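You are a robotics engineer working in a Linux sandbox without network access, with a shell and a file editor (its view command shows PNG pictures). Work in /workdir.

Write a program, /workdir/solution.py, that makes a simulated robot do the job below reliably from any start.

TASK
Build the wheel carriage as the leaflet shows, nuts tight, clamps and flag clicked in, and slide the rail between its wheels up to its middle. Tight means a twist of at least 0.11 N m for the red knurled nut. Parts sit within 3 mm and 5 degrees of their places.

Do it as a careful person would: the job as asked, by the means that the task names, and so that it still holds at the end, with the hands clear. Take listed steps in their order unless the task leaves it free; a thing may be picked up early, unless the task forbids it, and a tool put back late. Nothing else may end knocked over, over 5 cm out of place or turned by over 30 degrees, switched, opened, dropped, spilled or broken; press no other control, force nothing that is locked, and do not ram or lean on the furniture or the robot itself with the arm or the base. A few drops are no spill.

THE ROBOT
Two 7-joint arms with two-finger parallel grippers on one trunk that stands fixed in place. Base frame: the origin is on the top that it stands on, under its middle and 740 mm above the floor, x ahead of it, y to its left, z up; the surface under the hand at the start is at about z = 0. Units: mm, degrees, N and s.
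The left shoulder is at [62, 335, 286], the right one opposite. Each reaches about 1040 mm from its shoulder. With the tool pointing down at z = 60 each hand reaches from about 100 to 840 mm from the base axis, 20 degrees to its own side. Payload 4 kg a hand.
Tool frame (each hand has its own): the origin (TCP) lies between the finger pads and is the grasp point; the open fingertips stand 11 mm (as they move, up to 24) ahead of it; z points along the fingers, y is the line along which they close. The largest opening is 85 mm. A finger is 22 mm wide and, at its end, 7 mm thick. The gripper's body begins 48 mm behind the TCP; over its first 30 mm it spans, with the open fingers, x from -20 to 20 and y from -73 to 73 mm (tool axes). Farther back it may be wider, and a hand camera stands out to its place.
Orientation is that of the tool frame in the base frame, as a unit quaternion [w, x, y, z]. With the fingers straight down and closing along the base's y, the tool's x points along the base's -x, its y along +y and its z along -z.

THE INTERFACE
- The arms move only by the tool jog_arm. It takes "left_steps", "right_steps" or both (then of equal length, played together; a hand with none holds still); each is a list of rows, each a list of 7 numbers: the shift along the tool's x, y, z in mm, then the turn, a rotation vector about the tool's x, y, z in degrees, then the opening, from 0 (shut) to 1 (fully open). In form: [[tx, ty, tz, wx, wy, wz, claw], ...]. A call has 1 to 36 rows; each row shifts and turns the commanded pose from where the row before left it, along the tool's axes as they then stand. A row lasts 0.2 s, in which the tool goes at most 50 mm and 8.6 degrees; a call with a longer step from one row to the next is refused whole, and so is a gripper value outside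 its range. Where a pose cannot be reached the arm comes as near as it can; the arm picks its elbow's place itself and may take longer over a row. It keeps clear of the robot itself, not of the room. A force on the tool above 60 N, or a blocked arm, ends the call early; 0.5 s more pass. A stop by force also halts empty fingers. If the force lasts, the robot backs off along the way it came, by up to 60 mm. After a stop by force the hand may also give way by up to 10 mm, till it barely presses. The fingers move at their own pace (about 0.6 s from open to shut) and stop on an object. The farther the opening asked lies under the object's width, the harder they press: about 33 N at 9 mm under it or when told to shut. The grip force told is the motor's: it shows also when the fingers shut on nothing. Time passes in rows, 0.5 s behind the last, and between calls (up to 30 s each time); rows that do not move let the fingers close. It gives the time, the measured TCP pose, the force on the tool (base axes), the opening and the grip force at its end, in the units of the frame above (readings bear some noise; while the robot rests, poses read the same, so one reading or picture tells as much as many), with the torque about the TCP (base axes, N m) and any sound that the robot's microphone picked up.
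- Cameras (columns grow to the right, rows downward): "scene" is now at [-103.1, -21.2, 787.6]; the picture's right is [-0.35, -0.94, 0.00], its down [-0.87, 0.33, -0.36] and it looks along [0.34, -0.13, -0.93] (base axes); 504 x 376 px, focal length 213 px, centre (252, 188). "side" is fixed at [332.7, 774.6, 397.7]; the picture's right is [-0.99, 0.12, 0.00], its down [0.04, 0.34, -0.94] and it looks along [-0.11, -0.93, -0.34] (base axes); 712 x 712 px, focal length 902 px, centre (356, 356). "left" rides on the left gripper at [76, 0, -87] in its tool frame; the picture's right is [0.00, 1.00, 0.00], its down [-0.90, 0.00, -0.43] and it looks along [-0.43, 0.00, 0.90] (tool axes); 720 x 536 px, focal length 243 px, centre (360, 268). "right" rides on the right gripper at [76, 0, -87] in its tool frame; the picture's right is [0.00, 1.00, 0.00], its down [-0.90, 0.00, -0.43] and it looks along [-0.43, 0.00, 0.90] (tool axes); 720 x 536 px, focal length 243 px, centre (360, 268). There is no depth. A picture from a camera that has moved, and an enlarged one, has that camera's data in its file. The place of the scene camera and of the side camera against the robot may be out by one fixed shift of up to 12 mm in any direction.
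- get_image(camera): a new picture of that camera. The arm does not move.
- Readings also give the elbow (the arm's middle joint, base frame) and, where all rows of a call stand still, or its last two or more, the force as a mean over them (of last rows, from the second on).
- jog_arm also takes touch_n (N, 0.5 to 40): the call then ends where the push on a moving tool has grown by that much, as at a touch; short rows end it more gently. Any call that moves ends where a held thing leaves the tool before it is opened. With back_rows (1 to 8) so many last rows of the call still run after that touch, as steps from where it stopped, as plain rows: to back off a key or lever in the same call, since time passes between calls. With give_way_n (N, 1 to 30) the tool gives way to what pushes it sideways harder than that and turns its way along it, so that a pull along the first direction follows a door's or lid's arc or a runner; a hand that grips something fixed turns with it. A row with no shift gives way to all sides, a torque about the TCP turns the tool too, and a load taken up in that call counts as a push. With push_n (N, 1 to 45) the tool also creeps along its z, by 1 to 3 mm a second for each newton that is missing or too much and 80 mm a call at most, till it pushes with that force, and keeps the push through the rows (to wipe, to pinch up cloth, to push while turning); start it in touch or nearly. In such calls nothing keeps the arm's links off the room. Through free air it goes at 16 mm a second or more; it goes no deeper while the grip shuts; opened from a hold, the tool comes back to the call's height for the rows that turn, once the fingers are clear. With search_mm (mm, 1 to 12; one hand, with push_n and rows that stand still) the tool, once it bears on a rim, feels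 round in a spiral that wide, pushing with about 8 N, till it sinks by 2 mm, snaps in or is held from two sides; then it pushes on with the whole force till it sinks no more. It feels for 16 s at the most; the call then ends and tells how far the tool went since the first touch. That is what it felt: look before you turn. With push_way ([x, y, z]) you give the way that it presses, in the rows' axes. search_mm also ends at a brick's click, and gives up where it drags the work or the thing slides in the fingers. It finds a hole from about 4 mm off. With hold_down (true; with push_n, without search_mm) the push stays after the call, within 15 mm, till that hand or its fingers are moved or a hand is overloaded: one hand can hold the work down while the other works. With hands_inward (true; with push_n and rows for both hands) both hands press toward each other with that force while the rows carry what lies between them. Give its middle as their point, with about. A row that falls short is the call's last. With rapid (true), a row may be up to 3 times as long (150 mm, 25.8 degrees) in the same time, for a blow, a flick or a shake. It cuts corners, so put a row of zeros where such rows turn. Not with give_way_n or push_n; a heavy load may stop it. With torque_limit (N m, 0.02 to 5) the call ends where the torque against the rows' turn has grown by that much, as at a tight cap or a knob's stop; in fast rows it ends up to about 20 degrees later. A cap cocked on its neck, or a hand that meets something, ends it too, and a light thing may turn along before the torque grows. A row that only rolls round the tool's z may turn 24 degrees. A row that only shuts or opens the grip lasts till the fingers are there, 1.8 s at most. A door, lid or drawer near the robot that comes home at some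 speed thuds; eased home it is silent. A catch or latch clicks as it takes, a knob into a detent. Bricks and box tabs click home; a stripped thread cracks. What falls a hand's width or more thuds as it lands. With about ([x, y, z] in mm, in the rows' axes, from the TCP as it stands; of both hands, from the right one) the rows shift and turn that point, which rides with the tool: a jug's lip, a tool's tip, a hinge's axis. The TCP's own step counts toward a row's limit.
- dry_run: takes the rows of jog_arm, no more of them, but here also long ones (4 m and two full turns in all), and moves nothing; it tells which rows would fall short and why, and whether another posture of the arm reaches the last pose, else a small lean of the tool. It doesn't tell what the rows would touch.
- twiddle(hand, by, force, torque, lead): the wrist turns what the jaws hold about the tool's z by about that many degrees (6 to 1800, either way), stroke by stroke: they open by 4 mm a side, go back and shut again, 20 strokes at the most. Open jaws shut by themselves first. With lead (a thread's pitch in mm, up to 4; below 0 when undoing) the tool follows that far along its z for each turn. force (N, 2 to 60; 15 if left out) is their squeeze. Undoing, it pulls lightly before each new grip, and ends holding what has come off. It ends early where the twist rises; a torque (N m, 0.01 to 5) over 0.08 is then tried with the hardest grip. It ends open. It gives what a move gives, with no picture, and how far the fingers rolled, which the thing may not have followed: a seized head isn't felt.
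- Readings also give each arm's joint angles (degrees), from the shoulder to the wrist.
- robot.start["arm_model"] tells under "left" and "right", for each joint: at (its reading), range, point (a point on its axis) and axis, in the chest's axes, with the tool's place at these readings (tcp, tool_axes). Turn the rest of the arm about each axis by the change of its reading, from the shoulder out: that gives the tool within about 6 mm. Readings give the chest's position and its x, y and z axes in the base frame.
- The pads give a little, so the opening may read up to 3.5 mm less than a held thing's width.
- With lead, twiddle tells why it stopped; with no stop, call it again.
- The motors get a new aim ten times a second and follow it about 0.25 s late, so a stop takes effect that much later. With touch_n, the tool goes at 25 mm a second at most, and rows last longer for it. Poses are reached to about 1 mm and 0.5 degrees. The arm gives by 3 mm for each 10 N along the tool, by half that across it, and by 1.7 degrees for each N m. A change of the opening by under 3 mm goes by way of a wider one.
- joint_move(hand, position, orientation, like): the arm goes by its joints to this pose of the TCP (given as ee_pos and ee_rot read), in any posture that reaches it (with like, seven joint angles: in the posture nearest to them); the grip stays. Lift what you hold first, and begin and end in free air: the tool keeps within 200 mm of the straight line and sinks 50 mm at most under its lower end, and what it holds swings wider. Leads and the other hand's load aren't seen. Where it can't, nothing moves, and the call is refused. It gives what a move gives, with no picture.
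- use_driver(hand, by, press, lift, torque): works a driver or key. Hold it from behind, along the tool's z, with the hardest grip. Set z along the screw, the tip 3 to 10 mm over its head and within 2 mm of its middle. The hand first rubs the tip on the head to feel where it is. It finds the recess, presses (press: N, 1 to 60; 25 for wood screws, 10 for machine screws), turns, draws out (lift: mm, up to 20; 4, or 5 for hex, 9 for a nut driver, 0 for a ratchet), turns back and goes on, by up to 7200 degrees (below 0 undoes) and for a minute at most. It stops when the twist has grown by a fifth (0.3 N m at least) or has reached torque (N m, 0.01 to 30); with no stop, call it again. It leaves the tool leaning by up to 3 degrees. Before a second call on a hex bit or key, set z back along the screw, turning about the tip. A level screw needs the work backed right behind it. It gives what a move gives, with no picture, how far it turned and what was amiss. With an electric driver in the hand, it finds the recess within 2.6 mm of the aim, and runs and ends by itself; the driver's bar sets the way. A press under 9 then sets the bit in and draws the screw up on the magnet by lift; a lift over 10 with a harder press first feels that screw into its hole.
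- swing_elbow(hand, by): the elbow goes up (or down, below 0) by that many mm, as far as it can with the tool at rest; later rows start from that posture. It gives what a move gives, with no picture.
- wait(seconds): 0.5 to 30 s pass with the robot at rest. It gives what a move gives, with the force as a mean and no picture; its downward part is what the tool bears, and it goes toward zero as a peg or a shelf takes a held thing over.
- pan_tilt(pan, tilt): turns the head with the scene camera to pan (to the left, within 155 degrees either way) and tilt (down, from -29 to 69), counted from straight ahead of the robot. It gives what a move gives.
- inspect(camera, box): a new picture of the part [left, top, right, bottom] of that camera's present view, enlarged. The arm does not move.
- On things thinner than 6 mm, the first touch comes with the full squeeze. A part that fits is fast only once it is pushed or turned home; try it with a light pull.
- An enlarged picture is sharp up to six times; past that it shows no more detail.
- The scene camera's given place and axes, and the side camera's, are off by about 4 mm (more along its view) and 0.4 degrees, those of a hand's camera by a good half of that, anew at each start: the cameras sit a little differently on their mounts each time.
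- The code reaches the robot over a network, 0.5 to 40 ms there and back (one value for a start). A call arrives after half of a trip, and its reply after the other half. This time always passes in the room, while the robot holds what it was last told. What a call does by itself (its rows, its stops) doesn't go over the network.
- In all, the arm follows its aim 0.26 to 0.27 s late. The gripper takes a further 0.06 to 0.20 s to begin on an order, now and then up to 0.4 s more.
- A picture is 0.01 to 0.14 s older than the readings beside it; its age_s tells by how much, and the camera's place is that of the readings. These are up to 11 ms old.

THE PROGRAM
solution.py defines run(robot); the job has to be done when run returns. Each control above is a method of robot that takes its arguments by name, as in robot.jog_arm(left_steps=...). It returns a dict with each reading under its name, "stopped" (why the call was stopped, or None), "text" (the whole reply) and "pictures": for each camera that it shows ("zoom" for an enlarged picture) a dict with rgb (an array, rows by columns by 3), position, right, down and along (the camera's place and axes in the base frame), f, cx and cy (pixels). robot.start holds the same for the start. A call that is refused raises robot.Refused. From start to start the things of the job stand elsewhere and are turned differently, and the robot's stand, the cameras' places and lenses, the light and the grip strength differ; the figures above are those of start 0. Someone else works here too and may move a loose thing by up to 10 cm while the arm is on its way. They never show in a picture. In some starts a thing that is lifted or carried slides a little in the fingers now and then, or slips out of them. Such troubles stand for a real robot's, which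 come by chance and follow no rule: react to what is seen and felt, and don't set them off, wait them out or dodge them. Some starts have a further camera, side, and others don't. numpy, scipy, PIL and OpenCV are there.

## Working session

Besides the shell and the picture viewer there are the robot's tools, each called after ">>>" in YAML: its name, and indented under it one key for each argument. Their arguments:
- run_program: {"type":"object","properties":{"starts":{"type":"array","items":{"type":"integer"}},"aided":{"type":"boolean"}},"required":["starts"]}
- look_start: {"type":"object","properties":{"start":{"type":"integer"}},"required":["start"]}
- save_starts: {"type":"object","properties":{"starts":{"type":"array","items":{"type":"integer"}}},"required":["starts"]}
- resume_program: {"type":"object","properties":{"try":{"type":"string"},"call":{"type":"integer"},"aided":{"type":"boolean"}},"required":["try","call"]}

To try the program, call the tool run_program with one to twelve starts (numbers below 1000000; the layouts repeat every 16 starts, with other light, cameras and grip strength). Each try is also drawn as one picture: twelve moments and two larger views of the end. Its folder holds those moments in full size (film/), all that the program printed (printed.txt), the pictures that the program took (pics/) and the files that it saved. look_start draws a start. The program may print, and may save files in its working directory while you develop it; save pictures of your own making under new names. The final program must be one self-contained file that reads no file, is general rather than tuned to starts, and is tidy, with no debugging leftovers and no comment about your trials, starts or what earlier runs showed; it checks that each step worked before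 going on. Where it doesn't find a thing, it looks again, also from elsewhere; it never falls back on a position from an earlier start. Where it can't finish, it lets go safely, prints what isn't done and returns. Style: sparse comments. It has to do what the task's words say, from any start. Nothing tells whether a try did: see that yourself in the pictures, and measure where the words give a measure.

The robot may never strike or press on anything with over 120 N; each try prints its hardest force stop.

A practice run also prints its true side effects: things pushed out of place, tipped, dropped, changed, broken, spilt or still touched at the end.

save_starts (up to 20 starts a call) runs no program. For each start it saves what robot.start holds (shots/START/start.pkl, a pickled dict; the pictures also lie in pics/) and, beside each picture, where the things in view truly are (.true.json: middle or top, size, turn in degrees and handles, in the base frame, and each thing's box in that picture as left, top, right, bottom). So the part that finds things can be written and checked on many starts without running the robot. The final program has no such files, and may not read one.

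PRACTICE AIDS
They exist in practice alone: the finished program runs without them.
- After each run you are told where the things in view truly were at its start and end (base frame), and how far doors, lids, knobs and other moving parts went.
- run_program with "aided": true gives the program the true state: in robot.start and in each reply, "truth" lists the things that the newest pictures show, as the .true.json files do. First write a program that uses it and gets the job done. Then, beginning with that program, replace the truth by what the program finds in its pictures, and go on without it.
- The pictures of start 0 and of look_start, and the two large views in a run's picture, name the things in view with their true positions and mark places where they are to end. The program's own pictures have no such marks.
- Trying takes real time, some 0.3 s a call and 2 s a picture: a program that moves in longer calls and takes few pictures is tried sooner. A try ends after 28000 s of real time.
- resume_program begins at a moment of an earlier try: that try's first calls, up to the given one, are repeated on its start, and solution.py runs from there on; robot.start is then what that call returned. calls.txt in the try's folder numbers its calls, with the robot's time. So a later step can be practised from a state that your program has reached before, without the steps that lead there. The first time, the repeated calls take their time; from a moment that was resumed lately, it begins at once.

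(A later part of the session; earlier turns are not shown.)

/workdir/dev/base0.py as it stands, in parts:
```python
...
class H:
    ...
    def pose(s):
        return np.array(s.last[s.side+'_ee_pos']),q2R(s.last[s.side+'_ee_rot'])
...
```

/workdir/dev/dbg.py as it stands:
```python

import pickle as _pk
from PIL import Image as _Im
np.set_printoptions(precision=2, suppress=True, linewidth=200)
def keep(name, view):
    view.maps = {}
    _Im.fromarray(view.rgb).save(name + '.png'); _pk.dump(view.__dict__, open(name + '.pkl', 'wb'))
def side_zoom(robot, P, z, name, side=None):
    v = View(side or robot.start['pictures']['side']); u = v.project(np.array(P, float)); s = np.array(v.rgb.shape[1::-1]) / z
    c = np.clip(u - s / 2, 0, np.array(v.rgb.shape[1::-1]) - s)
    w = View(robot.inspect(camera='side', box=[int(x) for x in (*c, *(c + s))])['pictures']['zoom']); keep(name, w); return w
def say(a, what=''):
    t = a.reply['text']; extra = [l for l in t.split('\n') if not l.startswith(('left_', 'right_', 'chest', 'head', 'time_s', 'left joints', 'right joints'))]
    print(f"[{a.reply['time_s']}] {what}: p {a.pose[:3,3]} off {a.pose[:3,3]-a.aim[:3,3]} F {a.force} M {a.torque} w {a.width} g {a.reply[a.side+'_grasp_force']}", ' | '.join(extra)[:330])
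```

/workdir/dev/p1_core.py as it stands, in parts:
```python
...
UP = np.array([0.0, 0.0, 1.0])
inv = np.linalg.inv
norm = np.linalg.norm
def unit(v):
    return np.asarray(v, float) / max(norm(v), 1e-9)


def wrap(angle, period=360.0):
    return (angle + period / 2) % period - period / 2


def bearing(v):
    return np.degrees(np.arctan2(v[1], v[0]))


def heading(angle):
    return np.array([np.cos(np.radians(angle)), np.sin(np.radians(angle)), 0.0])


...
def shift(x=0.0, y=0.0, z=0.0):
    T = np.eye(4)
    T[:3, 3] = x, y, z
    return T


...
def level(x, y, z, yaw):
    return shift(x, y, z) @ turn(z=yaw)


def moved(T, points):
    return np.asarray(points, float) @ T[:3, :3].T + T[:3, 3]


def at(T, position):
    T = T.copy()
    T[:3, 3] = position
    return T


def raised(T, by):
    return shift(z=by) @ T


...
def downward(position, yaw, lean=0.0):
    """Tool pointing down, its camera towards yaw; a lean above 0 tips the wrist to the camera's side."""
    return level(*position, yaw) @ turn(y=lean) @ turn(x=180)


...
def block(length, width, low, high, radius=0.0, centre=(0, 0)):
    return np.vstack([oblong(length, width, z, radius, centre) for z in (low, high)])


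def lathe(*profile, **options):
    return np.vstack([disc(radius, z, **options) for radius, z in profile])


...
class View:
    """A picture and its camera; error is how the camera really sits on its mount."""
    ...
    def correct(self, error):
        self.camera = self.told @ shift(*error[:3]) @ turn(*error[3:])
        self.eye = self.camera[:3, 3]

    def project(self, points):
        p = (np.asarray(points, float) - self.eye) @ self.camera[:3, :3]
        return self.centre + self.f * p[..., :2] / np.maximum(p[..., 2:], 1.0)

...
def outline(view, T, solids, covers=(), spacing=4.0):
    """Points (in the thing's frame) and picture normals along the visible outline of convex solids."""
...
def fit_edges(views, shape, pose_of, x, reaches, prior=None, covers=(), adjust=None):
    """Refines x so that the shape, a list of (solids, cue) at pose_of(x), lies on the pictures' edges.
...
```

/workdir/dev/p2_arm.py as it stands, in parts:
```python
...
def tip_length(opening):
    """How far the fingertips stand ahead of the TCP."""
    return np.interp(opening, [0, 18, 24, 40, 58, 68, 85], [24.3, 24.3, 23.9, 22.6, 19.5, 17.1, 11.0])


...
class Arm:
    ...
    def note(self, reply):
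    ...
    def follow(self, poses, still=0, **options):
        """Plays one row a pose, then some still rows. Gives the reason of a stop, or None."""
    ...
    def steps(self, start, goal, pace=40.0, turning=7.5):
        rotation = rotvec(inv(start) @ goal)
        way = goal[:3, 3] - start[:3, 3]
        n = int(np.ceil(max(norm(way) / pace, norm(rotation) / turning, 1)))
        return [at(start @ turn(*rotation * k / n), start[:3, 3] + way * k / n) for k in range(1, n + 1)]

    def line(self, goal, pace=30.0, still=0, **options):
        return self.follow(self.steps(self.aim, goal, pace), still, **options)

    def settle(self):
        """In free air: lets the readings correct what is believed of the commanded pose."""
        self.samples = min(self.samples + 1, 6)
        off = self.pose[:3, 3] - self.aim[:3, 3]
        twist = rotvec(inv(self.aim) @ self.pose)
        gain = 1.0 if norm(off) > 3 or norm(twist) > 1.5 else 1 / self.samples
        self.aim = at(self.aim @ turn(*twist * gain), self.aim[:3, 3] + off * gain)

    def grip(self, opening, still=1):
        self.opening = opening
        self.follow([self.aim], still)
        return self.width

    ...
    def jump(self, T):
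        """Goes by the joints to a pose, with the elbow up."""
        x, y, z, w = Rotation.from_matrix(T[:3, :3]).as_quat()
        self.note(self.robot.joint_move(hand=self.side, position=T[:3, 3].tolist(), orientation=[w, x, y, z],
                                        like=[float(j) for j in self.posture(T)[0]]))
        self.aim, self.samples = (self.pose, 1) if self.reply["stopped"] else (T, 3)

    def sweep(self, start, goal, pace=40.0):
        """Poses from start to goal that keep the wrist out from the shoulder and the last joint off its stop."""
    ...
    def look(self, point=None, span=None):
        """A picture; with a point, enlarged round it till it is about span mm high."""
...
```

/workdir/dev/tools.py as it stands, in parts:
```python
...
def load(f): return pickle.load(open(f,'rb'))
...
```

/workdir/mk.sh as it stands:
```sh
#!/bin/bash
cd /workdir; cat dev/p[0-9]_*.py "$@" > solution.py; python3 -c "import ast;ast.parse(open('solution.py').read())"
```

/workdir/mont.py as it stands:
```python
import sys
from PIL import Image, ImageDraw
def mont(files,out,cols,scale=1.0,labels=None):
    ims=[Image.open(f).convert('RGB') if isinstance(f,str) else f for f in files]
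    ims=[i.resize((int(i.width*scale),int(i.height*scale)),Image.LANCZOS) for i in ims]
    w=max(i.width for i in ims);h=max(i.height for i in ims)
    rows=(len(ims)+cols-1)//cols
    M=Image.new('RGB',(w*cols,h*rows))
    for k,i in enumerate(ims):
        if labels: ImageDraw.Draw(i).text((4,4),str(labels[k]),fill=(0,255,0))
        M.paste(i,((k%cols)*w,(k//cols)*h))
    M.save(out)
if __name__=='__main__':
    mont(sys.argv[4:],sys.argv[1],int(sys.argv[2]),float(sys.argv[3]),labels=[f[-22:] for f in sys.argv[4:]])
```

View /workdir/v/a.png

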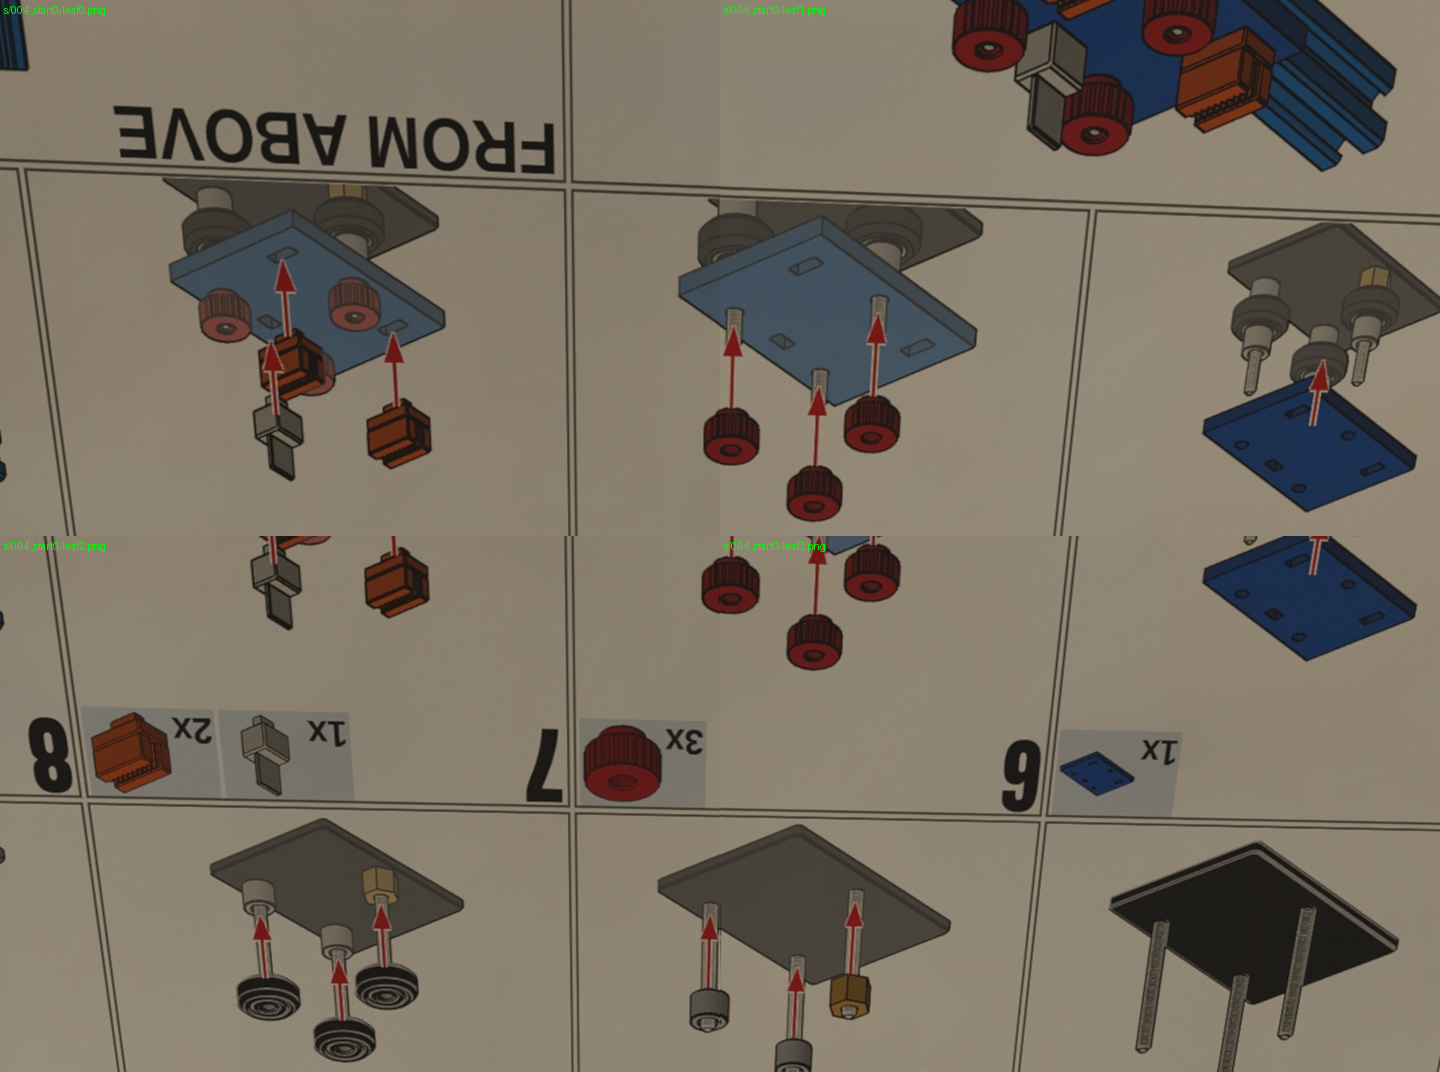

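View /workdir/v/b.png

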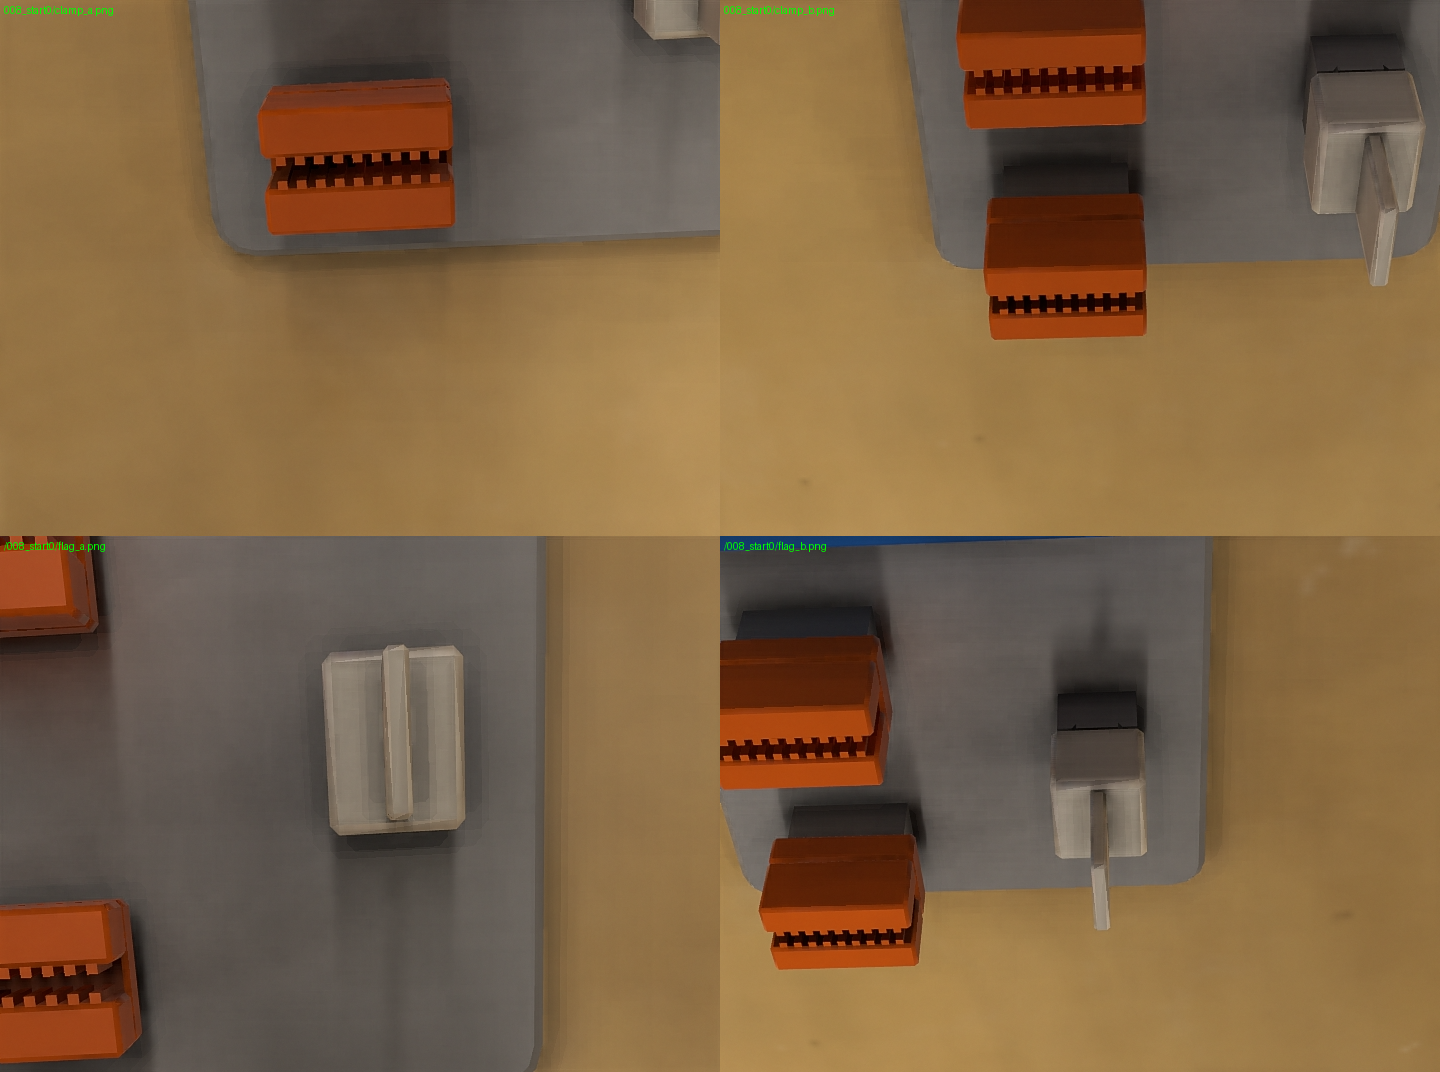

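```bash
cd /workdir; cat > dev/h.py <<'EOF'
"""dev helpers: exec the parts, load views, draw."""
import glob, pickle, sys, os
import numpy as np
os.chdir('/workdir')
for _f in sorted(glob.glob('dev/p[0-9]_*.py')): exec(compile(open(_f).read(), _f, 'exec'), globals())
sys.path.insert(0, '/workdir')
from mont import mont
from PIL import Image, ImageDraw
np.set_printoptions(precision=2, suppress=True, linewidth=200)
def loadv(f, err=None):
    d = pickle.load(open(f, 'rb'))
    if 'told' in d:
        v = View.__new__(View); v.__dict__.update(d); v.maps = {}
        if err is not None: v.correct(np.array(err, float))
        return v
    return View(d, None if err is None else np.array(err, float))
def draw(view, T=None, shape=(), covers=(), gamma=0.7, pts=None, col=(0,255,0)):
    im = (255*(view.rgb/255.)**gamma).astype(np.uint8).copy()
    for solids, cue in shape:
        p, n = outline(view, T, solids, covers)
        if len(p):
            for u in view.project(moved(T, p)): cv2.circle(im, (int(u[0]), int(u[1])), 0, col, -1)
    if pts is not None:
        for u in view.project(np.array(pts, float).reshape(-1,3)): cv2.circle(im, (int(u[0]), int(u[1])), 2, (255,0,255), -1)
    return Image.fromarray(im)
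def tri(obs):
    A=np.zeros((3,3));b=np.zeros(3)
    for v,uv in obs:
        d=unit(v.camera[:3,:3]@np.r_[(np.array(uv)-v.centre)/v.f,1]);M=np.eye(3)-np.outer(d,d);A+=M;b+=M@v.eye
    return np.linalg.solve(A,b)
E0=[0.65,1.81,0.77,-0.11,-0.06,0.17]
EOF
cat > /tmp/t.py <<'EOF'
exec(open('/workdir/dev/h.py').read())
import time
R='runs/008_start0/'
V={n:loadv(R+n+'.pkl',E0) for n in 'plate_a plate_b clamp_a clamp_b flag_a flag_b nut_a nut_b'.split()}
shape=[([block(80,58,15,21,1)],'blue')]
t=time.time()
x,s=fit_edges([V['plate_a'],V['plate_b']],shape,lambda x:level(x[0],x[1],0,x[2]),[267,-190,-87],[3,1,0.5]);print(x,s,time.time()-t)
P=level(x[0],x[1],0,x[2])
ims=[draw(V[n],P,shape) for n in ('plate_a','plate_b')]
# flag corners
fa,fb=V['flag_a'],V['flag_b']
for name,a,b in [('blade top near',(397,111),(1100-720,867-536)),('blade top far',(400,283),(1102-720,928-536)),('body TL',(325,119),(1056-720,787-536)),('body BR',(464,290),(1146-720,853-536)),('body BL',(331,298),(1057-720,857-536))]:
    p=tri([(fa,a),(fb,b)]);print(name,p,moved(inv(P),p))
ims+=[draw(V['nut_a']),draw(V['nut_b'])]
mont(ims,'v/a.png',2)
EOF
python3 /tmp/t.py
```

```text
[ 266.86 -189.93  -87.49] 0.9028006589785832 0.05520176887512207
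blade top near [ 290.17 -265.11   36.21] [76.13 19.99 36.21]
blade top far [ 290.52 -276.89   35.66] [87.91 19.83 35.66]
body TL [ 284.63 -264.41   23.33] [75.19 14.49 23.33]
body BR [ 296.49 -277.41   22.4 ] [88.69 25.77 22.4 ]
body BL [ 284.77 -277.98   22.55] [88.75 14.04 22.55]
```

View /workdir/v/a.png

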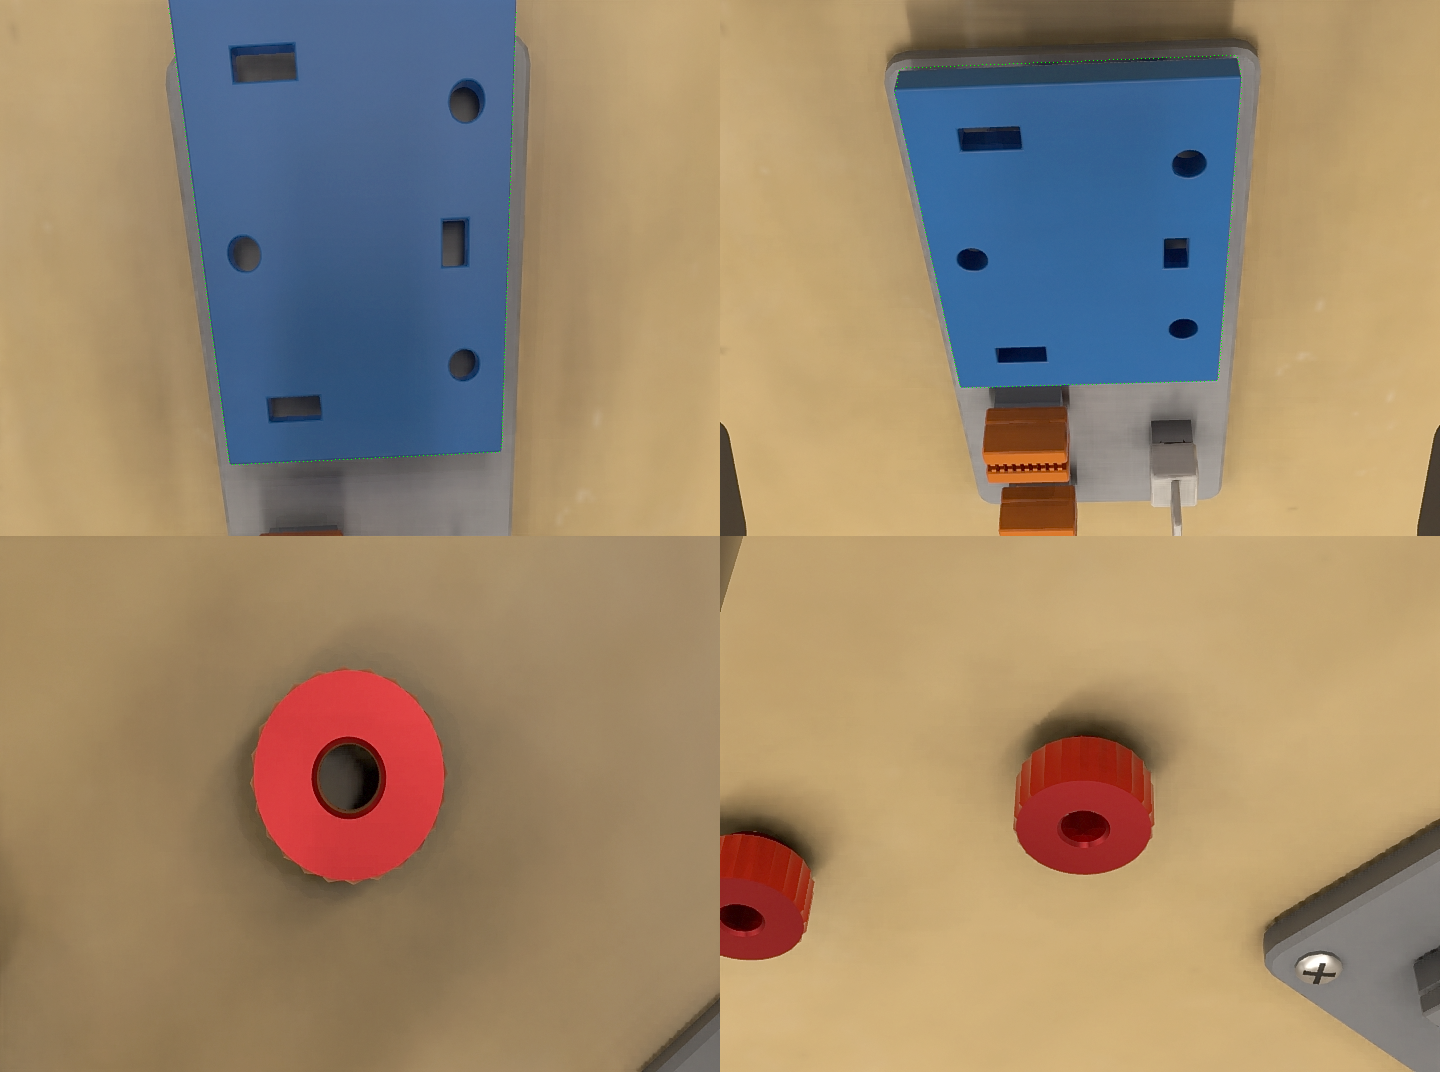

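```bash
cd /workdir; cat > dev/x0.py <<'EOF'

def travel(a, goal, z=125):
    s = a.aim; up = at(s, [*s[:2,3], max(z, s[2,3])]); over = at(goal, [*goal[:2,3], max(z, goal[2,3])])
    r = a.follow(a.steps(s, up) + a.sweep(up, over) + a.steps(over, goal, 30), 3); a.settle(); return r
JIG = level(244.73, 9.83, 0, -90.16); JY=-90.16
PL = level(266.86,-189.93,0,-87.49); PY=-87.49
B = moved(JIG, [[0,-20.9,0],[22,20.9,0],[-22,20.9,0]])
E0 = np.array([0.65,1.81,0.77,-0.11,-0.06,0.17])
def truth(robot, side, name, near):
    t = robot.get_image(camera=side)['truth']
    t = t['things'] if isinstance(t, dict) else t
    c = [x for x in t if x['name'] == name]
    return min(c, key=lambda x: norm(np.array(x['centre'][:2]) - near))
EOF
cat > dev/x2.py <<'EOF'
def run(robot):
    L, R = Arm(robot,'left'), Arm(robot,'right')
    L.jump(downward(L.shoulder*[1,1,0] + heading(0)*170 + UP*450, 0))
    R.jump(downward([300,-20,200], 60)); a = R; a.camera_error = E0
    jobs = [('hex spacer',[136,154],12,0,16,74),('round spacer',[220.7,-101],11.5,1,16,None),('round spacer',[368,-171],11.5,2,16,None),
            ('guide wheel',[204,130],24,0,26,None),('guide wheel',[302,149.8],24,1,26,None),('guide wheel',[197,193],24,2,26,None),
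            ('round spacer',[150,101],11.5,0,36,None),('round spacer',[298,272],11.5,1,36,None),('round spacer',[105,-145],11.5,2,36,None)]
    for n,(kind,p,d,b,seat,yaw) in enumerate(jobs):
        if n == 8:
            yaw = 0
            R.jump(downward(R.shoulder*[1,1,0] + heading(0)*170 + UP*450, 0)); a = L; L.jump(downward([250,-20,200], -40))
        for k in range(2):
            if yaw is None: yaw = bearing(np.array([*p,0])-a.shoulder)
            G = downward([*p, tip_length(d)+1.2], yaw)
            a.opening = d+12
            travel(a, raised(G,70))
            a.line(raised(G,18)); a.line(G, 4, 2, touch_n=5)
            if a.grip(0) > 5: break
            a.grip(d+12); a.line(raised(G,120)); t = truth(robot, a.side, kind, p); print(t); p = t['centre'][:2]; yaw = wrap(t['yaw']+90-90, 60)+90
        say(a,'shut')
        yawb = bearing(JIG[:3,3]-B[b]) 
        if abs(wrap(yawb - bearing(B[b]-a.shoulder)))>100: yawb += 180
        over = downward([*B[b,:2], 64+G[2,3]+3], yawb)
        travel(a, over)
        a.line(raised(over,-12), 1.5, touch_n=6)
        a.line(raised(over,-3-64+seat-2), 4, touch_n=8); say(a,'seat')
        a.grip(d+8)
        a.line(over, 20)
    L.jump(downward(L.shoulder*[1,1,0] + heading(0)*170 + UP*450, 0))
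    a = R; a.opening = 72; a.jump(downward([266,-190,200], 90))
    G = downward([*PL[:2,3], 13+tip_length(58)], PY+180)
    travel(a, raised(G,20)); a.line(G, 4, 2, touch_n=5); say(a,'plate at'); a.grip(0); say(a,'plate shut')
    keep('plate_shut', a.look(PL[:3,3]+UP*20, 90))
    over = downward([*JIG[:2,3], G[2,3]-15+64+3], JY+180)
    travel(a, over); say(a, 'over'); keep('plate_over', a.look(JIG[:3,3]+UP*70, 90))
    a.line(raised(over,-9), 1, touch_n=6); say(a,'entered')
    a.line(raised(over,-23), 2, touch_n=10); say(a,'seat')
    a.grip(72); a.line(raised(over,40)); keep('plate_after', a.look(JIG[:3,3]+UP*50, 100))
    side_zoom(robot,[245,10,40],5,'side')
EOF
./mk.sh dev/dbg.py dev/x0.py dev/x2.py
```

```text
(no output)
```

>>> run_program:
  starts: [0]
  aided: true

```text
start 0: the program ran to its end; ended at 216 s after 99 calls; force stops 0; side effects: none; picture: runs/011_start0/film.png
truly, at the start (base frame, mm): round spacer middle [105.0, -145.0, 5.0], turned -13.0 degrees; guide wheel middle [204.0, 130.0, 5.0], turned 12.0 degrees; round spacer middle [368.0, -171.0, 5.0], turned -142.0 degrees; round spacer middle [150.0, 101.0, 5.0], turned -128.0 degrees; guide wheel middle [302.0, 150.0, 5.0], turned -77.0 degrees; round spacer middle [221.0, -101.0, 5.0], turned 37.0 degrees; guide wheel middle [197.0, 193.0, 5.0], turned -104.0 degrees; round spacer middle [298.0, 272.0, 5.0], turned -90.0 degrees; hex spacer middle [136.0, 154.0, 5.0], turned -16.0 degrees; top plate middle [267.0, -190.0, 18.0], turned -87.0 degrees; slotted rail middle [391.0, 28.0, 10.0], turned -95.0 degrees; red knurled nut middle [153.0, -44.0, 6.0], turned -106.0 degrees; red knurled nut middle [133.0, -90.0, 6.0], turned 38.0 degrees; red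 knurled nut middle [160.0, -203.0, 6.0], turned -102.0 degrees; belt clamp middle [254.0, -256.0, 16.0], turned -87.0 degrees; belt clamp middle [256.0, -291.0, 16.0], turned -87.0 degrees
truly, at the end (base frame, mm): round spacer middle [266.0, 31.0, 41.0], turned -147.0 degrees; guide wheel middle [225.0, 9.0, 31.0], turned -61.0 degrees; round spacer middle [266.0, 32.0, 21.0], turned -123.0 degrees; round spacer middle [225.0, 9.0, 41.0], turned 154.0 degrees; guide wheel middle [266.0, -13.0, 31.0], turned -7.0 degrees; round spacer middle [266.0, -13.0, 21.0], turned 115.0 degrees; guide wheel middle [266.0, 31.0, 31.0], turned -132.0 degrees; round spacer middle [266.0, -13.0, 41.0], turned -25.0 degrees; hex spacer middle [224.0, 9.0, 21.0], turned -90.0 degrees; top plate middle [245.0, 9.0, 49.0], turned -90.0 degrees; slotted rail middle [391.0, 28.0, 10.0], turned -95.0 degrees; red knurled nut middle [153.0, -44.0, 6.0], turned -106.0 degrees; red knurled nut middle [133.0, -90.0, 6.0], turned 38.0 degrees; red knurled nut middle [160.0, -203.0, 6.0], turned -102.0 degrees; belt clamp middle [254.0, -256.0, 16.0], turned -87.0 degrees; belt clamp middle [256.0, -291.0, 16.0], turned -87.0 degrees
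] off [ 0.71 -0.17  3.1 ] F [ 0.4 -0.1  1.2] M [ 0.    0.04 -0.02] w 11.7 g 32.9 
[79.8] shut: p [204.7 130.   27.4] off [0.7 0.  2.3] F [ 0.4 -0.2 -0.1] M [ 0.01 -0.01  0.  ] w 23.9 g 33.2 
[88.7] seat: p [225.4   9.6  53.4] off [ 1.57 -0.29  0.  ] F [-1.  -0.3  0.9] M [-0.02  0.   -0.02] w 23.9 g 32.9 stopped in row 8 (right hand): the force on the tool changed by as much as was asked; the commanded pose now lies on the row's line, as far along as the tool got
[98.8] shut: p [302.8 149.3  24.2] off [ 0.8 -0.5 -0.9] F [-0.1 -0.4  0. ] M [0.   0.02 0.05] w 24.1 g 32.9 
[107.7] seat: p [265.7 -12.8  50.1] off [ 0.13 -0.57  1.  ] F [-2.3 -0.5  4.5] M [-0.01  0.03 -0.01] w 24.1 g 33.1 
[117.8] shut: p [197.3 193.4  24.6] off [ 0.3  0.4 -0.5] F [0.2 0.3 0.5] M [ 0.    0.01 -0.02] w 24.2 g 32.7 
[125.8] seat: p [266.1  31.8  50.6] off [0.41 0.03 0.  ] F [0.1 0.1 1.3] M [0.   0.03 0.  ] w 24.2 g 33.2 stopped in row 8 (right hand): the force on the tool changed by as much as was asked; the commanded pose now lies on the row's line, as far along as the tool got
[135.1] shut: p [150.8 100.9  24.7] off [ 0.8 -0.1 -0.8] F [ 0.8  0.1 -0.2] M [ 0.03 -0.02  0.04] w 11.7 g 32.7 
[143.4] seat: p [224.2  10.1  60.7] off [0.37 0.21 1.2 ] F [-0.2 -0.8  4.4] M [-0.06 -0.02  0.  ] w 11.7 g 33.2 
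[153.2] shut: p [299.4 272.4  25.7] off [1.4 0.4 0.2] F [ 0.1 -0.4 -1.1] M [-0.01 -0.02  0.02] w 12.0 g 32.8 
[161.3] seat: p [266.2 -12.2  61.7] off [0.63 0.03 2.2 ] F [0.3 0.4 1.8] M [-0.01  0.02  0.02] w 12.0 g 32.8 
[178.7] shut: p [ 104.8 -145.2   26.5] off [-0.2 -0.2  1. ] F [ 0.1 -0.2  0.3] M [ 0.01 -0.01  0.03] w 11.8 g 32.7 
[188.7] seat: p [266.3  31.5  62.6] off [ 0.61 -0.27  0.  ] F [-0.6  0.2  1.5] M [-0.02  0.04  0.  ] w 11.8 g 32.7 stopped in row 6 (left hand): the force on the tool changed by as much as was asked; the commanded pose now lies on the row's line, as far along as the tool got
[203.4] plate at: p [ 266.  -189.3   32.3] off [-0.86  0.63 -0.2 ] F [-0.8  0.2  0.1] M [0.03 0.02 0.  ] w 72.2 g 0.1 
[205.1] plate shut: p [ 266.2 -189.2   32.1] off [-0.66  0.73 -0.4 ] F [-0.5  0.3 -0.4] M [ 0.02 -0.01  0.04] w 57.9 g 32.3 
[208.6] over: p [244.9   9.1  84. ] off [ 0.14 -0.58 -0.4 ] F [-0.2  0.2  0.2] M [ 0.   -0.01 -0.01] w 57.9 g 32.8 
[211.2] entered: p [244.9  10.   75.6] off [0.17 0.17 0.1 ] F [ 0.5  0.1 -0.5] M [ 0.   -0.02 -0.04] w 57.9 g 33.1 
[213.2] seat: p [244.7  10.   63.2] off [-0.03  0.17  1.7 ] F [-0.1 -0.1  4.3] M [ 0.01 -0.1   0.01] w 57.9 g 33.0
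```

```bash
cd /workdir; tail -5 runs/011_start0/calls.txt; python3 mont.py v/a.png 2 0.8 runs/011_start0/plate_shut.png runs/011_start0/plate_over.png runs/011_start0/plate_after.png runs/011_start0/side.png
cat > dev/x3.py <<'EOF'
def resume(robot, n=0):
    st = _pk.load(open(f'/workdir/shots/{n}/start.pkl','rb'))
    print('keys', [k for k in robot.start if k not in st], [k for k in st if k not in robot.start])
    for k in ('arm_model',):
        if k not in robot.start: robot.start[k] = st[k]
    return st
def run(robot):
    st = resume(robot); side = st['pictures']['side']
    L, R = Arm(robot,'left'), Arm(robot,'right'); a = R; a.camera_error = E0
    for n,(p,b) in enumerate([([153,-44],0)]):
        yaw = bearing(np.array([*p,0])-a.shoulder)
        G = downward([*p, tip_length(18)+3], yaw); a.opening = 30
        travel(a, raised(G,70))
        v = a.look([*p,6],50)
        x,s = fit_edges([v],[([lathe((9,4),(9,12))],'red')],lambda x: shift(x[0],x[1]),p,[3,1,.5]); print(x,s)
        G = downward([*x, tip_length(18)+3], yaw)
        a.line(raised(G,18)); a.line(G, 4, 2, touch_n=5); a.grip(0); say(a,'shut')
        h = a.pose[2,3]
        yawb = 0
        over = downward([*B[b,:2], 64+h+3], yawb)
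        travel(a, over); say(a,'over'); keep(f'{n}_over', a.look(moved(a.pose,[0,0,22]),40))
        a.line(raised(over,-12), 1, touch_n=4); say(a,'entered'); print('nut bottom', a.pose[2,3]-h)
        side_zoom(robot,[*B[b,:2],64],6,'side0',side)
        a.note(robot.twiddle(hand=a.side, by=1800, lead=0.8)); a.aim = a.pose; say(a,'tw1'); print(a.reply['text']); print(a.joints)
        side_zoom(robot,[*B[b,:2],64],6,'side1',side)
        for k in range(3):
            a.note(robot.twiddle(hand=a.side, by=1800, lead=0.8)); a.aim = a.pose; say(a,'tw'); print(a.joints)
            side_zoom(robot,[*B[b,:2],64],6,f'side{k+2}',side)
EOF
./mk.sh dev/dbg.py dev/x0.py dev/x3.py
```

```text
95 213.2 s jog_arm
96 214.7 s jog_arm
97 215.9 s jog_arm
98 215.9 s inspect
99 216.1 s inspect
```

View /workdir/v/a.png

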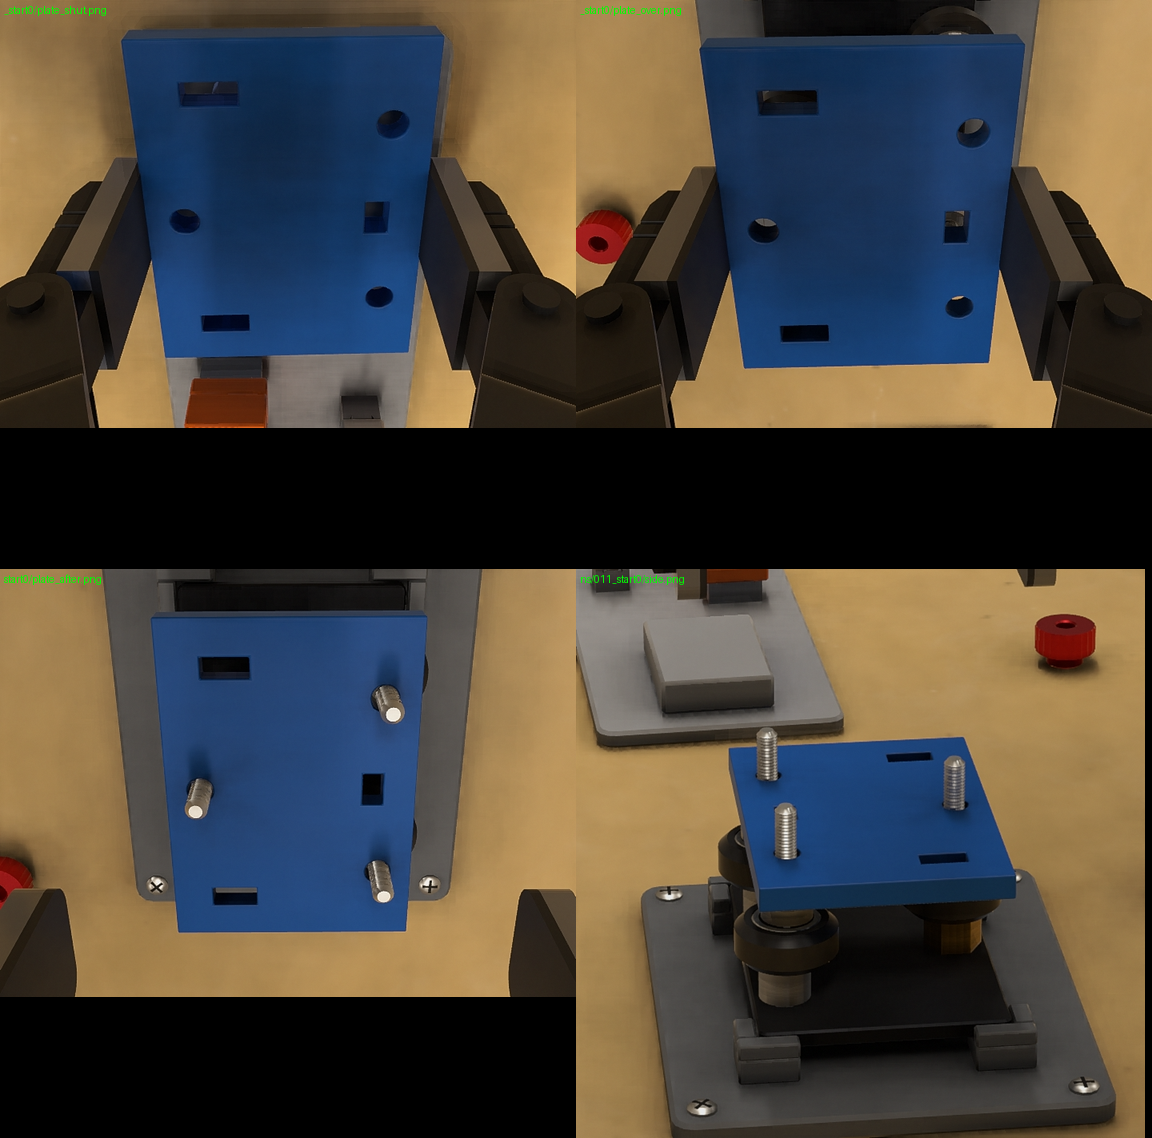

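>>> resume_program:
  try: "011_start0"
  call: 97
  aided: true

```text
start 0: the program ran to its end; ended at 497 s after 17 calls; force stops 0; side effects: none; picture: runs/012_start0/film.png
truly, at the start (base frame, mm): round spacer middle [105.0, -145.0, 5.0], turned -13.0 degrees; guide wheel middle [204.0, 130.0, 5.0], turned 12.0 degrees; round spacer middle [368.0, -171.0, 5.0], turned -142.0 degrees; round spacer middle [150.0, 101.0, 5.0], turned -128.0 degrees; guide wheel middle [302.0, 150.0, 5.0], turned -77.0 degrees; round spacer middle [221.0, -101.0, 5.0], turned 37.0 degrees; guide wheel middle [197.0, 193.0, 5.0], turned -104.0 degrees; round spacer middle [298.0, 272.0, 5.0], turned -90.0 degrees; hex spacer middle [136.0, 154.0, 5.0], turned -16.0 degrees; top plate middle [267.0, -190.0, 18.0], turned -87.0 degrees; slotted rail middle [391.0, 28.0, 10.0], turned -95.0 degrees; red knurled nut middle [153.0, -44.0, 6.0], turned -106.0 degrees; red knurled nut middle [133.0, -90.0, 6.0], turned 38.0 degrees; red knurled nut middle [160.0, -203.0, 6.0], turned -102.0 degrees; belt clamp middle [254.0, -256.0, 16.0], turned -87.0 degrees; belt clamp middle [256.0, -291.0, 16.0], turned -87.0 degrees
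truly, at the end (base frame, mm): round spacer middle [266.0, 32.0, 41.0], turned -145.0 degrees; guide wheel middle [224.0, 10.0, 31.0], turned -61.0 degrees; round spacer middle [266.0, 33.0, 21.0], turned -123.0 degrees; round spacer middle [224.0, 10.0, 41.0], turned 154.0 degrees; guide wheel middle [267.0, -12.0, 31.0], turned -5.0 degrees; round spacer middle [267.0, -12.0, 21.0], turned 117.0 degrees; guide wheel middle [266.0, 33.0, 31.0], turned -132.0 degrees; round spacer middle [267.0, -12.0, 41.0], turned -23.0 degrees; hex spacer middle [224.0, 10.0, 21.0], turned -91.0 degrees; top plate middle [245.0, 10.0, 49.0], turned -88.0 degrees; slotted rail middle [391.0, 28.0, 10.0], turned -95.0 degrees; red knurled nut middle [224.0, 10.0, 59.0], turned 46.0 degrees; red knurled nut middle [133.0, -90.0, 6.0], turned 38.0 degrees; red knurled nut middle [160.0, -203.0, 6.0], turned -102.0 degrees; belt clamp middle [254.0, -256.0, 16.0], turned -87.0 degrees; belt clamp middle [256.0, -291.0, 16.0], turned -87.0 degrees
keys ["right joints allow a turn about the tool's z of", 'truth'] []
[152.7  -44.69] 0.31896551724137934
[222.5] shut: p [152.6 -44.7  27.6] off [-0.1  -0.01  0.3 ] F [0.1 0.5 0.3] M [0.02 0.   0.  ] w 18.0 g 32.1 
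[226.7] over: p [222.9  11.4  94. ] off [-0.62  1.01 -0.4 ] F [-0.3  0.2 -0.6] M [-0.02  0.01  0.02] w 18.0 g 32.8 
[228.9] entered: p [223.9  10.3  89.6] off [0.25 0.11 0.  ] F [ 0.6 -0.8  0.6] M [-0.02 -0.03 -0.02] w 18.0 g 32.8 stopped in row 7 (right hand): the force on the tool changed by as much as was asked; the commanded pose now lies on the row's line, as far along as the tool got
nut bottom 61.99999999999999
[290.0] tw1: p [224.4   9.9  88.4] off [0. 0. 0.] F [ 0.6 -0.9  0.6] M [-0.02  0.02 -0.03] w 27.8 g 0.0 fingers rolled: 860.0 | strokes: 6
time_s: 290.0
left_ee_pos: [230.2, 330.1, 449.7]
left_ee_rot: [0.001, 1.0, -0.001, 0.0]
left_ft_force: [-0.3, 0.0, -0.9]
left_mean force: [0.02, -0.01, 0.09]
left_torque: [-0.04, -0.02, -0.03]
left_grip_width: 20.0
left_grasp_force: 0.0
left_joint angles: [-0.1, -18.7, 0.3, 95.0, 0.0, 103.8, 0.5]
left_elbow: [-75.4, 334.6, 684.4]
right_ee_pos: [224.4, 9.9, 88.4]
right_ee_rot: [0.0, -0.339, 0.941, 0.0]
right_ft_force: [0.6, -0.9, 0.6]
right_mean force: [0.09, 0.08, 0.02]
right_torque: [-0.02, 0.02, -0.03]
right_grip_width: 27.8
right_grasp_force: 0.0
right_joint angles: [95.5, 33.6, 44.4, 118.3, -35.4, 42.0, -168.8]
right_elbow: [44.6, -94.0, 634.0]
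chest position: [0.1, -0.1, 285.7]
chest axes: [[1.0, 0.0, 0.0], [0.0, 1.0, 0.0], [0.0, 0.0, 1.0]]
head pan, tilt: [-20.4, 68.8]
fingers rolled: 860.0
strokes: 6
[  95.5   33.6   44.4  118.3  -35.4   42.  -168.8]
[365.3] tw: p [224.3   9.2  86.8] off [0. 0. 0.] F [-0.1  0.4 -0.3] M [-0.01  0.01 -0.03] w 26.6 g 0.1 fingers rolled: 900.0 | strokes: 6
[  93.6   32.8   42.1  119.   -35.1   40.5 -169.4]
[435.8] tw: p [223.7   9.8  85.4] off [0. 0. 0.] F [ 0.2  0.3 -1. ] M [ 0.01 -0.01  0.03] w 27.8 g 0.0 fingers rolled: 547.0 | strokes: 6 | stopped: it turns too hard, or the strokes slip, at about 0.21 N m
[ 75.9  28.6  16.6 118.5 -15.1  34.1 -98.3]
[497.2] tw: p [224.1   9.5  86. ] off [0. 0. 0.] F [0.6 0.2 0.1] M [ 0.   -0.02 -0.01] w 26.6 g 0.1 fingers rolled: 289.0 | strokes: 6 | stopped: it turns too hard, or the strokes slip, at about 0.21 N m
[ 61.5  28.1  -2.4 118.3   0.4  32.7 -47. ]
```

```bash
cd /workdir; ls runs/012_start0; cat runs/012_start0/calls.txt | tail -18; python3 mont.py v/a.png 3 0.7 runs/012_start0/0_over.png runs/012_start0/side{0,1,2,3,4}.png
```

```text
0_over.pkl
0_over.png
calls.txt
film
film.png
pics
printed.txt
side0.pkl
side0.png
side1.pkl
side1.png
side2.pkl
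side2.png
side3.pkl
side3.png
side4.pkl
side4.png
solution.py
97 215.9 s jog_arm
98 218.4 s jog_arm
99 218.4 s inspect
100 219.4 s jog_arm
101 221.4 s jog_arm
102 222.5 s jog_arm
103 226.7 s jog_arm
104 226.7 s inspect
105 228.9 s jog_arm
106 228.9 s inspect
107 290.0 s twiddle
108 290.0 s inspect
109 365.3 s twiddle
110 365.3 s inspect
111 435.8 s twiddle
112 435.8 s inspect
113 497.2 s twiddle
114 497.2 s inspect
```

View /workdir/v/a.png

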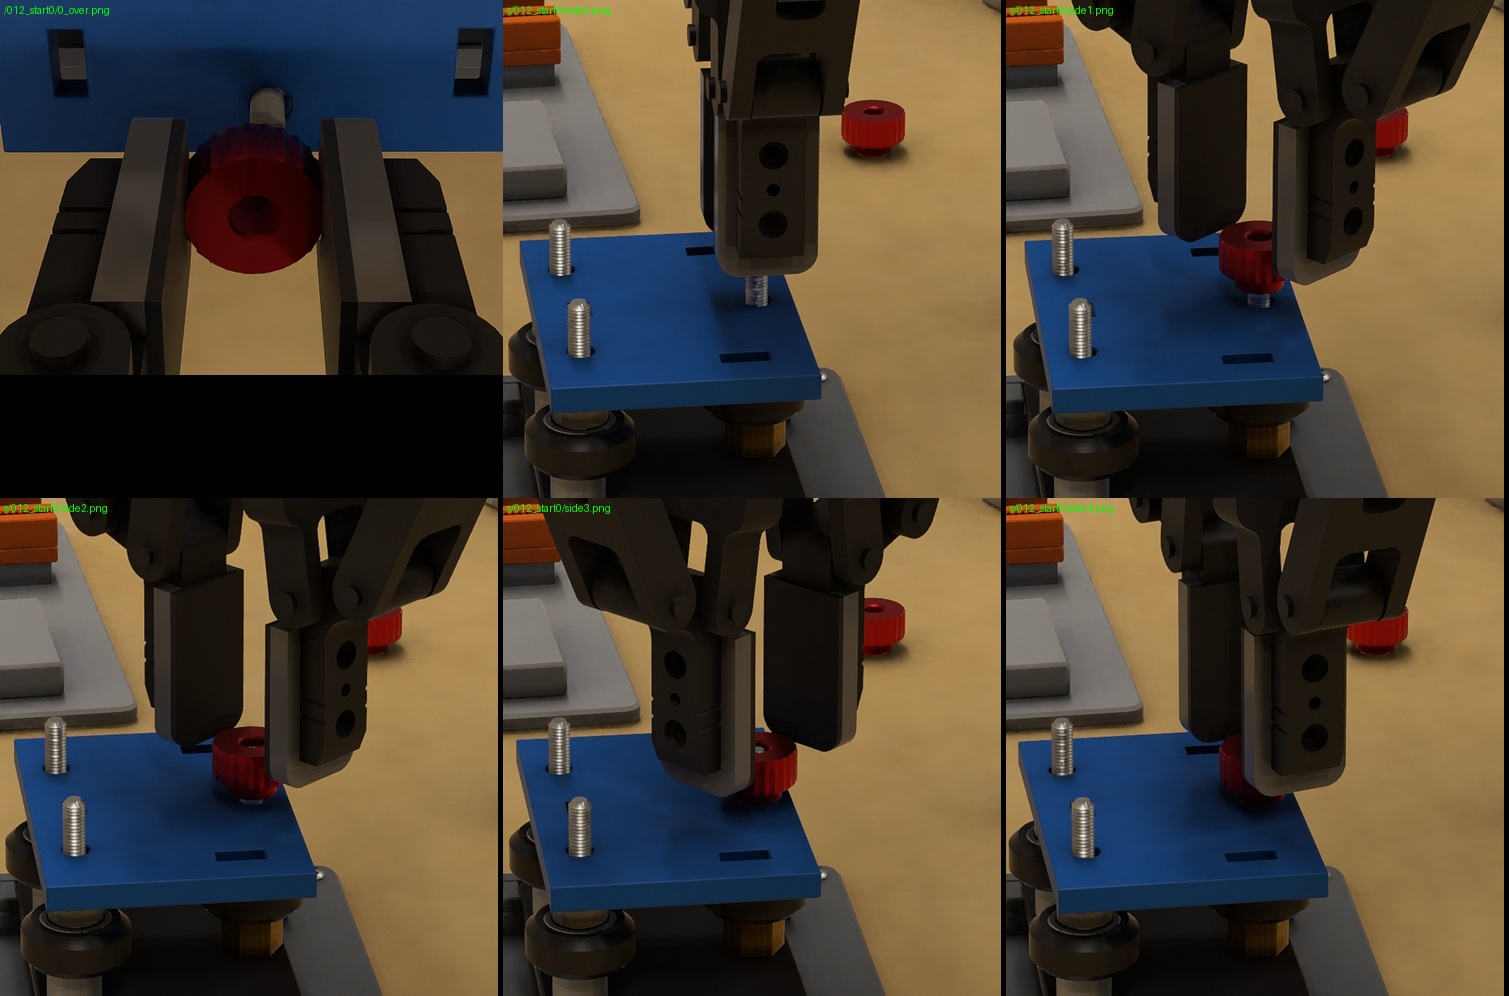

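```bash
cd /workdir
cat >> dev/x0.py <<'EOF'
def resume(robot, n=0):
    return _pk.load(open(f'/workdir/shots/{n}/start.pkl','rb'))
EOF
cat > dev/x3.py <<'EOF'
def run(robot):
    import time
    st = resume(robot); side = st['pictures']['side']
    L, R = Arm(robot,'left'), Arm(robot,'right'); a = R; a.camera_error = E0; a.opening = 28
    for n,(p,b) in enumerate([([133,-90],1),([160,-203],2)]):
        yaw = bearing(np.array([*p,0])-a.shoulder)
        G = downward([*p, tip_length(18)+3], yaw)
        a.line(raised(a.aim,60)); a.opening = 30
        a.jump(raised(G,110))
        travel(a, raised(G,70))
        v = a.look([*p,6],50); keep(f'{n}_hover', v)
        x,s = fit_edges([v],[([lathe((9,4),(9,12))],'red')],lambda x: shift(x[0],x[1]),p,[3,1,.5]); print(x,s)
        G = downward([*x, tip_length(18)+3], yaw)
        a.line(raised(G,18)); a.line(G, 4, 2, touch_n=5); a.grip(0); say(a,'shut')
        h = a.pose[2,3]
        yawb = bearing(B[b]-a.shoulder)
        over = downward([*B[b,:2]+[0.3,0.5], 64+h+3], yawb)
        travel(a, over); say(a,'over'); keep(f'{n}_over', a.look(moved(a.pose,[0,0,22]),40))
        a.line(raised(over,-14), 1, touch_n=4); say(a,'entered'); print('nut bottom', a.pose[2,3]-h)
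        a.grip(24); keep(f'{n}_drop', a.look(moved(a.pose,[0,0,22]),40))
        side_zoom(robot,[*B[b,:2],64],6,f'side{n}',side)
        a.line(at(a.aim,[*a.aim[:2,3], 57+h]), 2, touch_n=4); say(a,'lower')
        for k in range(5):
            t=time.time()
            a.note(robot.twiddle(hand=a.side, by=1800, lead=0.8, torque=0.17, **({'force':8} if n else {}))); a.aim = a.pose; say(a,'tw'); print(a.joints, time.time()-t)
            if a.reply['stopped']: break
        print({k:v for k,v in a.reply.items() if not k.startswith(('left','right','chest','text','truth'))})
        a.opening = 28
    a.line(raised(a.aim,60)); travel(a, downward([*JIG[:2,3],130],90)); keep('after', a.look(JIG[:3,3]+UP*52,100))
    side_zoom(robot,[245,10,40],5,'side',side)
EOF
./mk.sh dev/dbg.py dev/x0.py dev/x3.py
```

```text
(no output)
```

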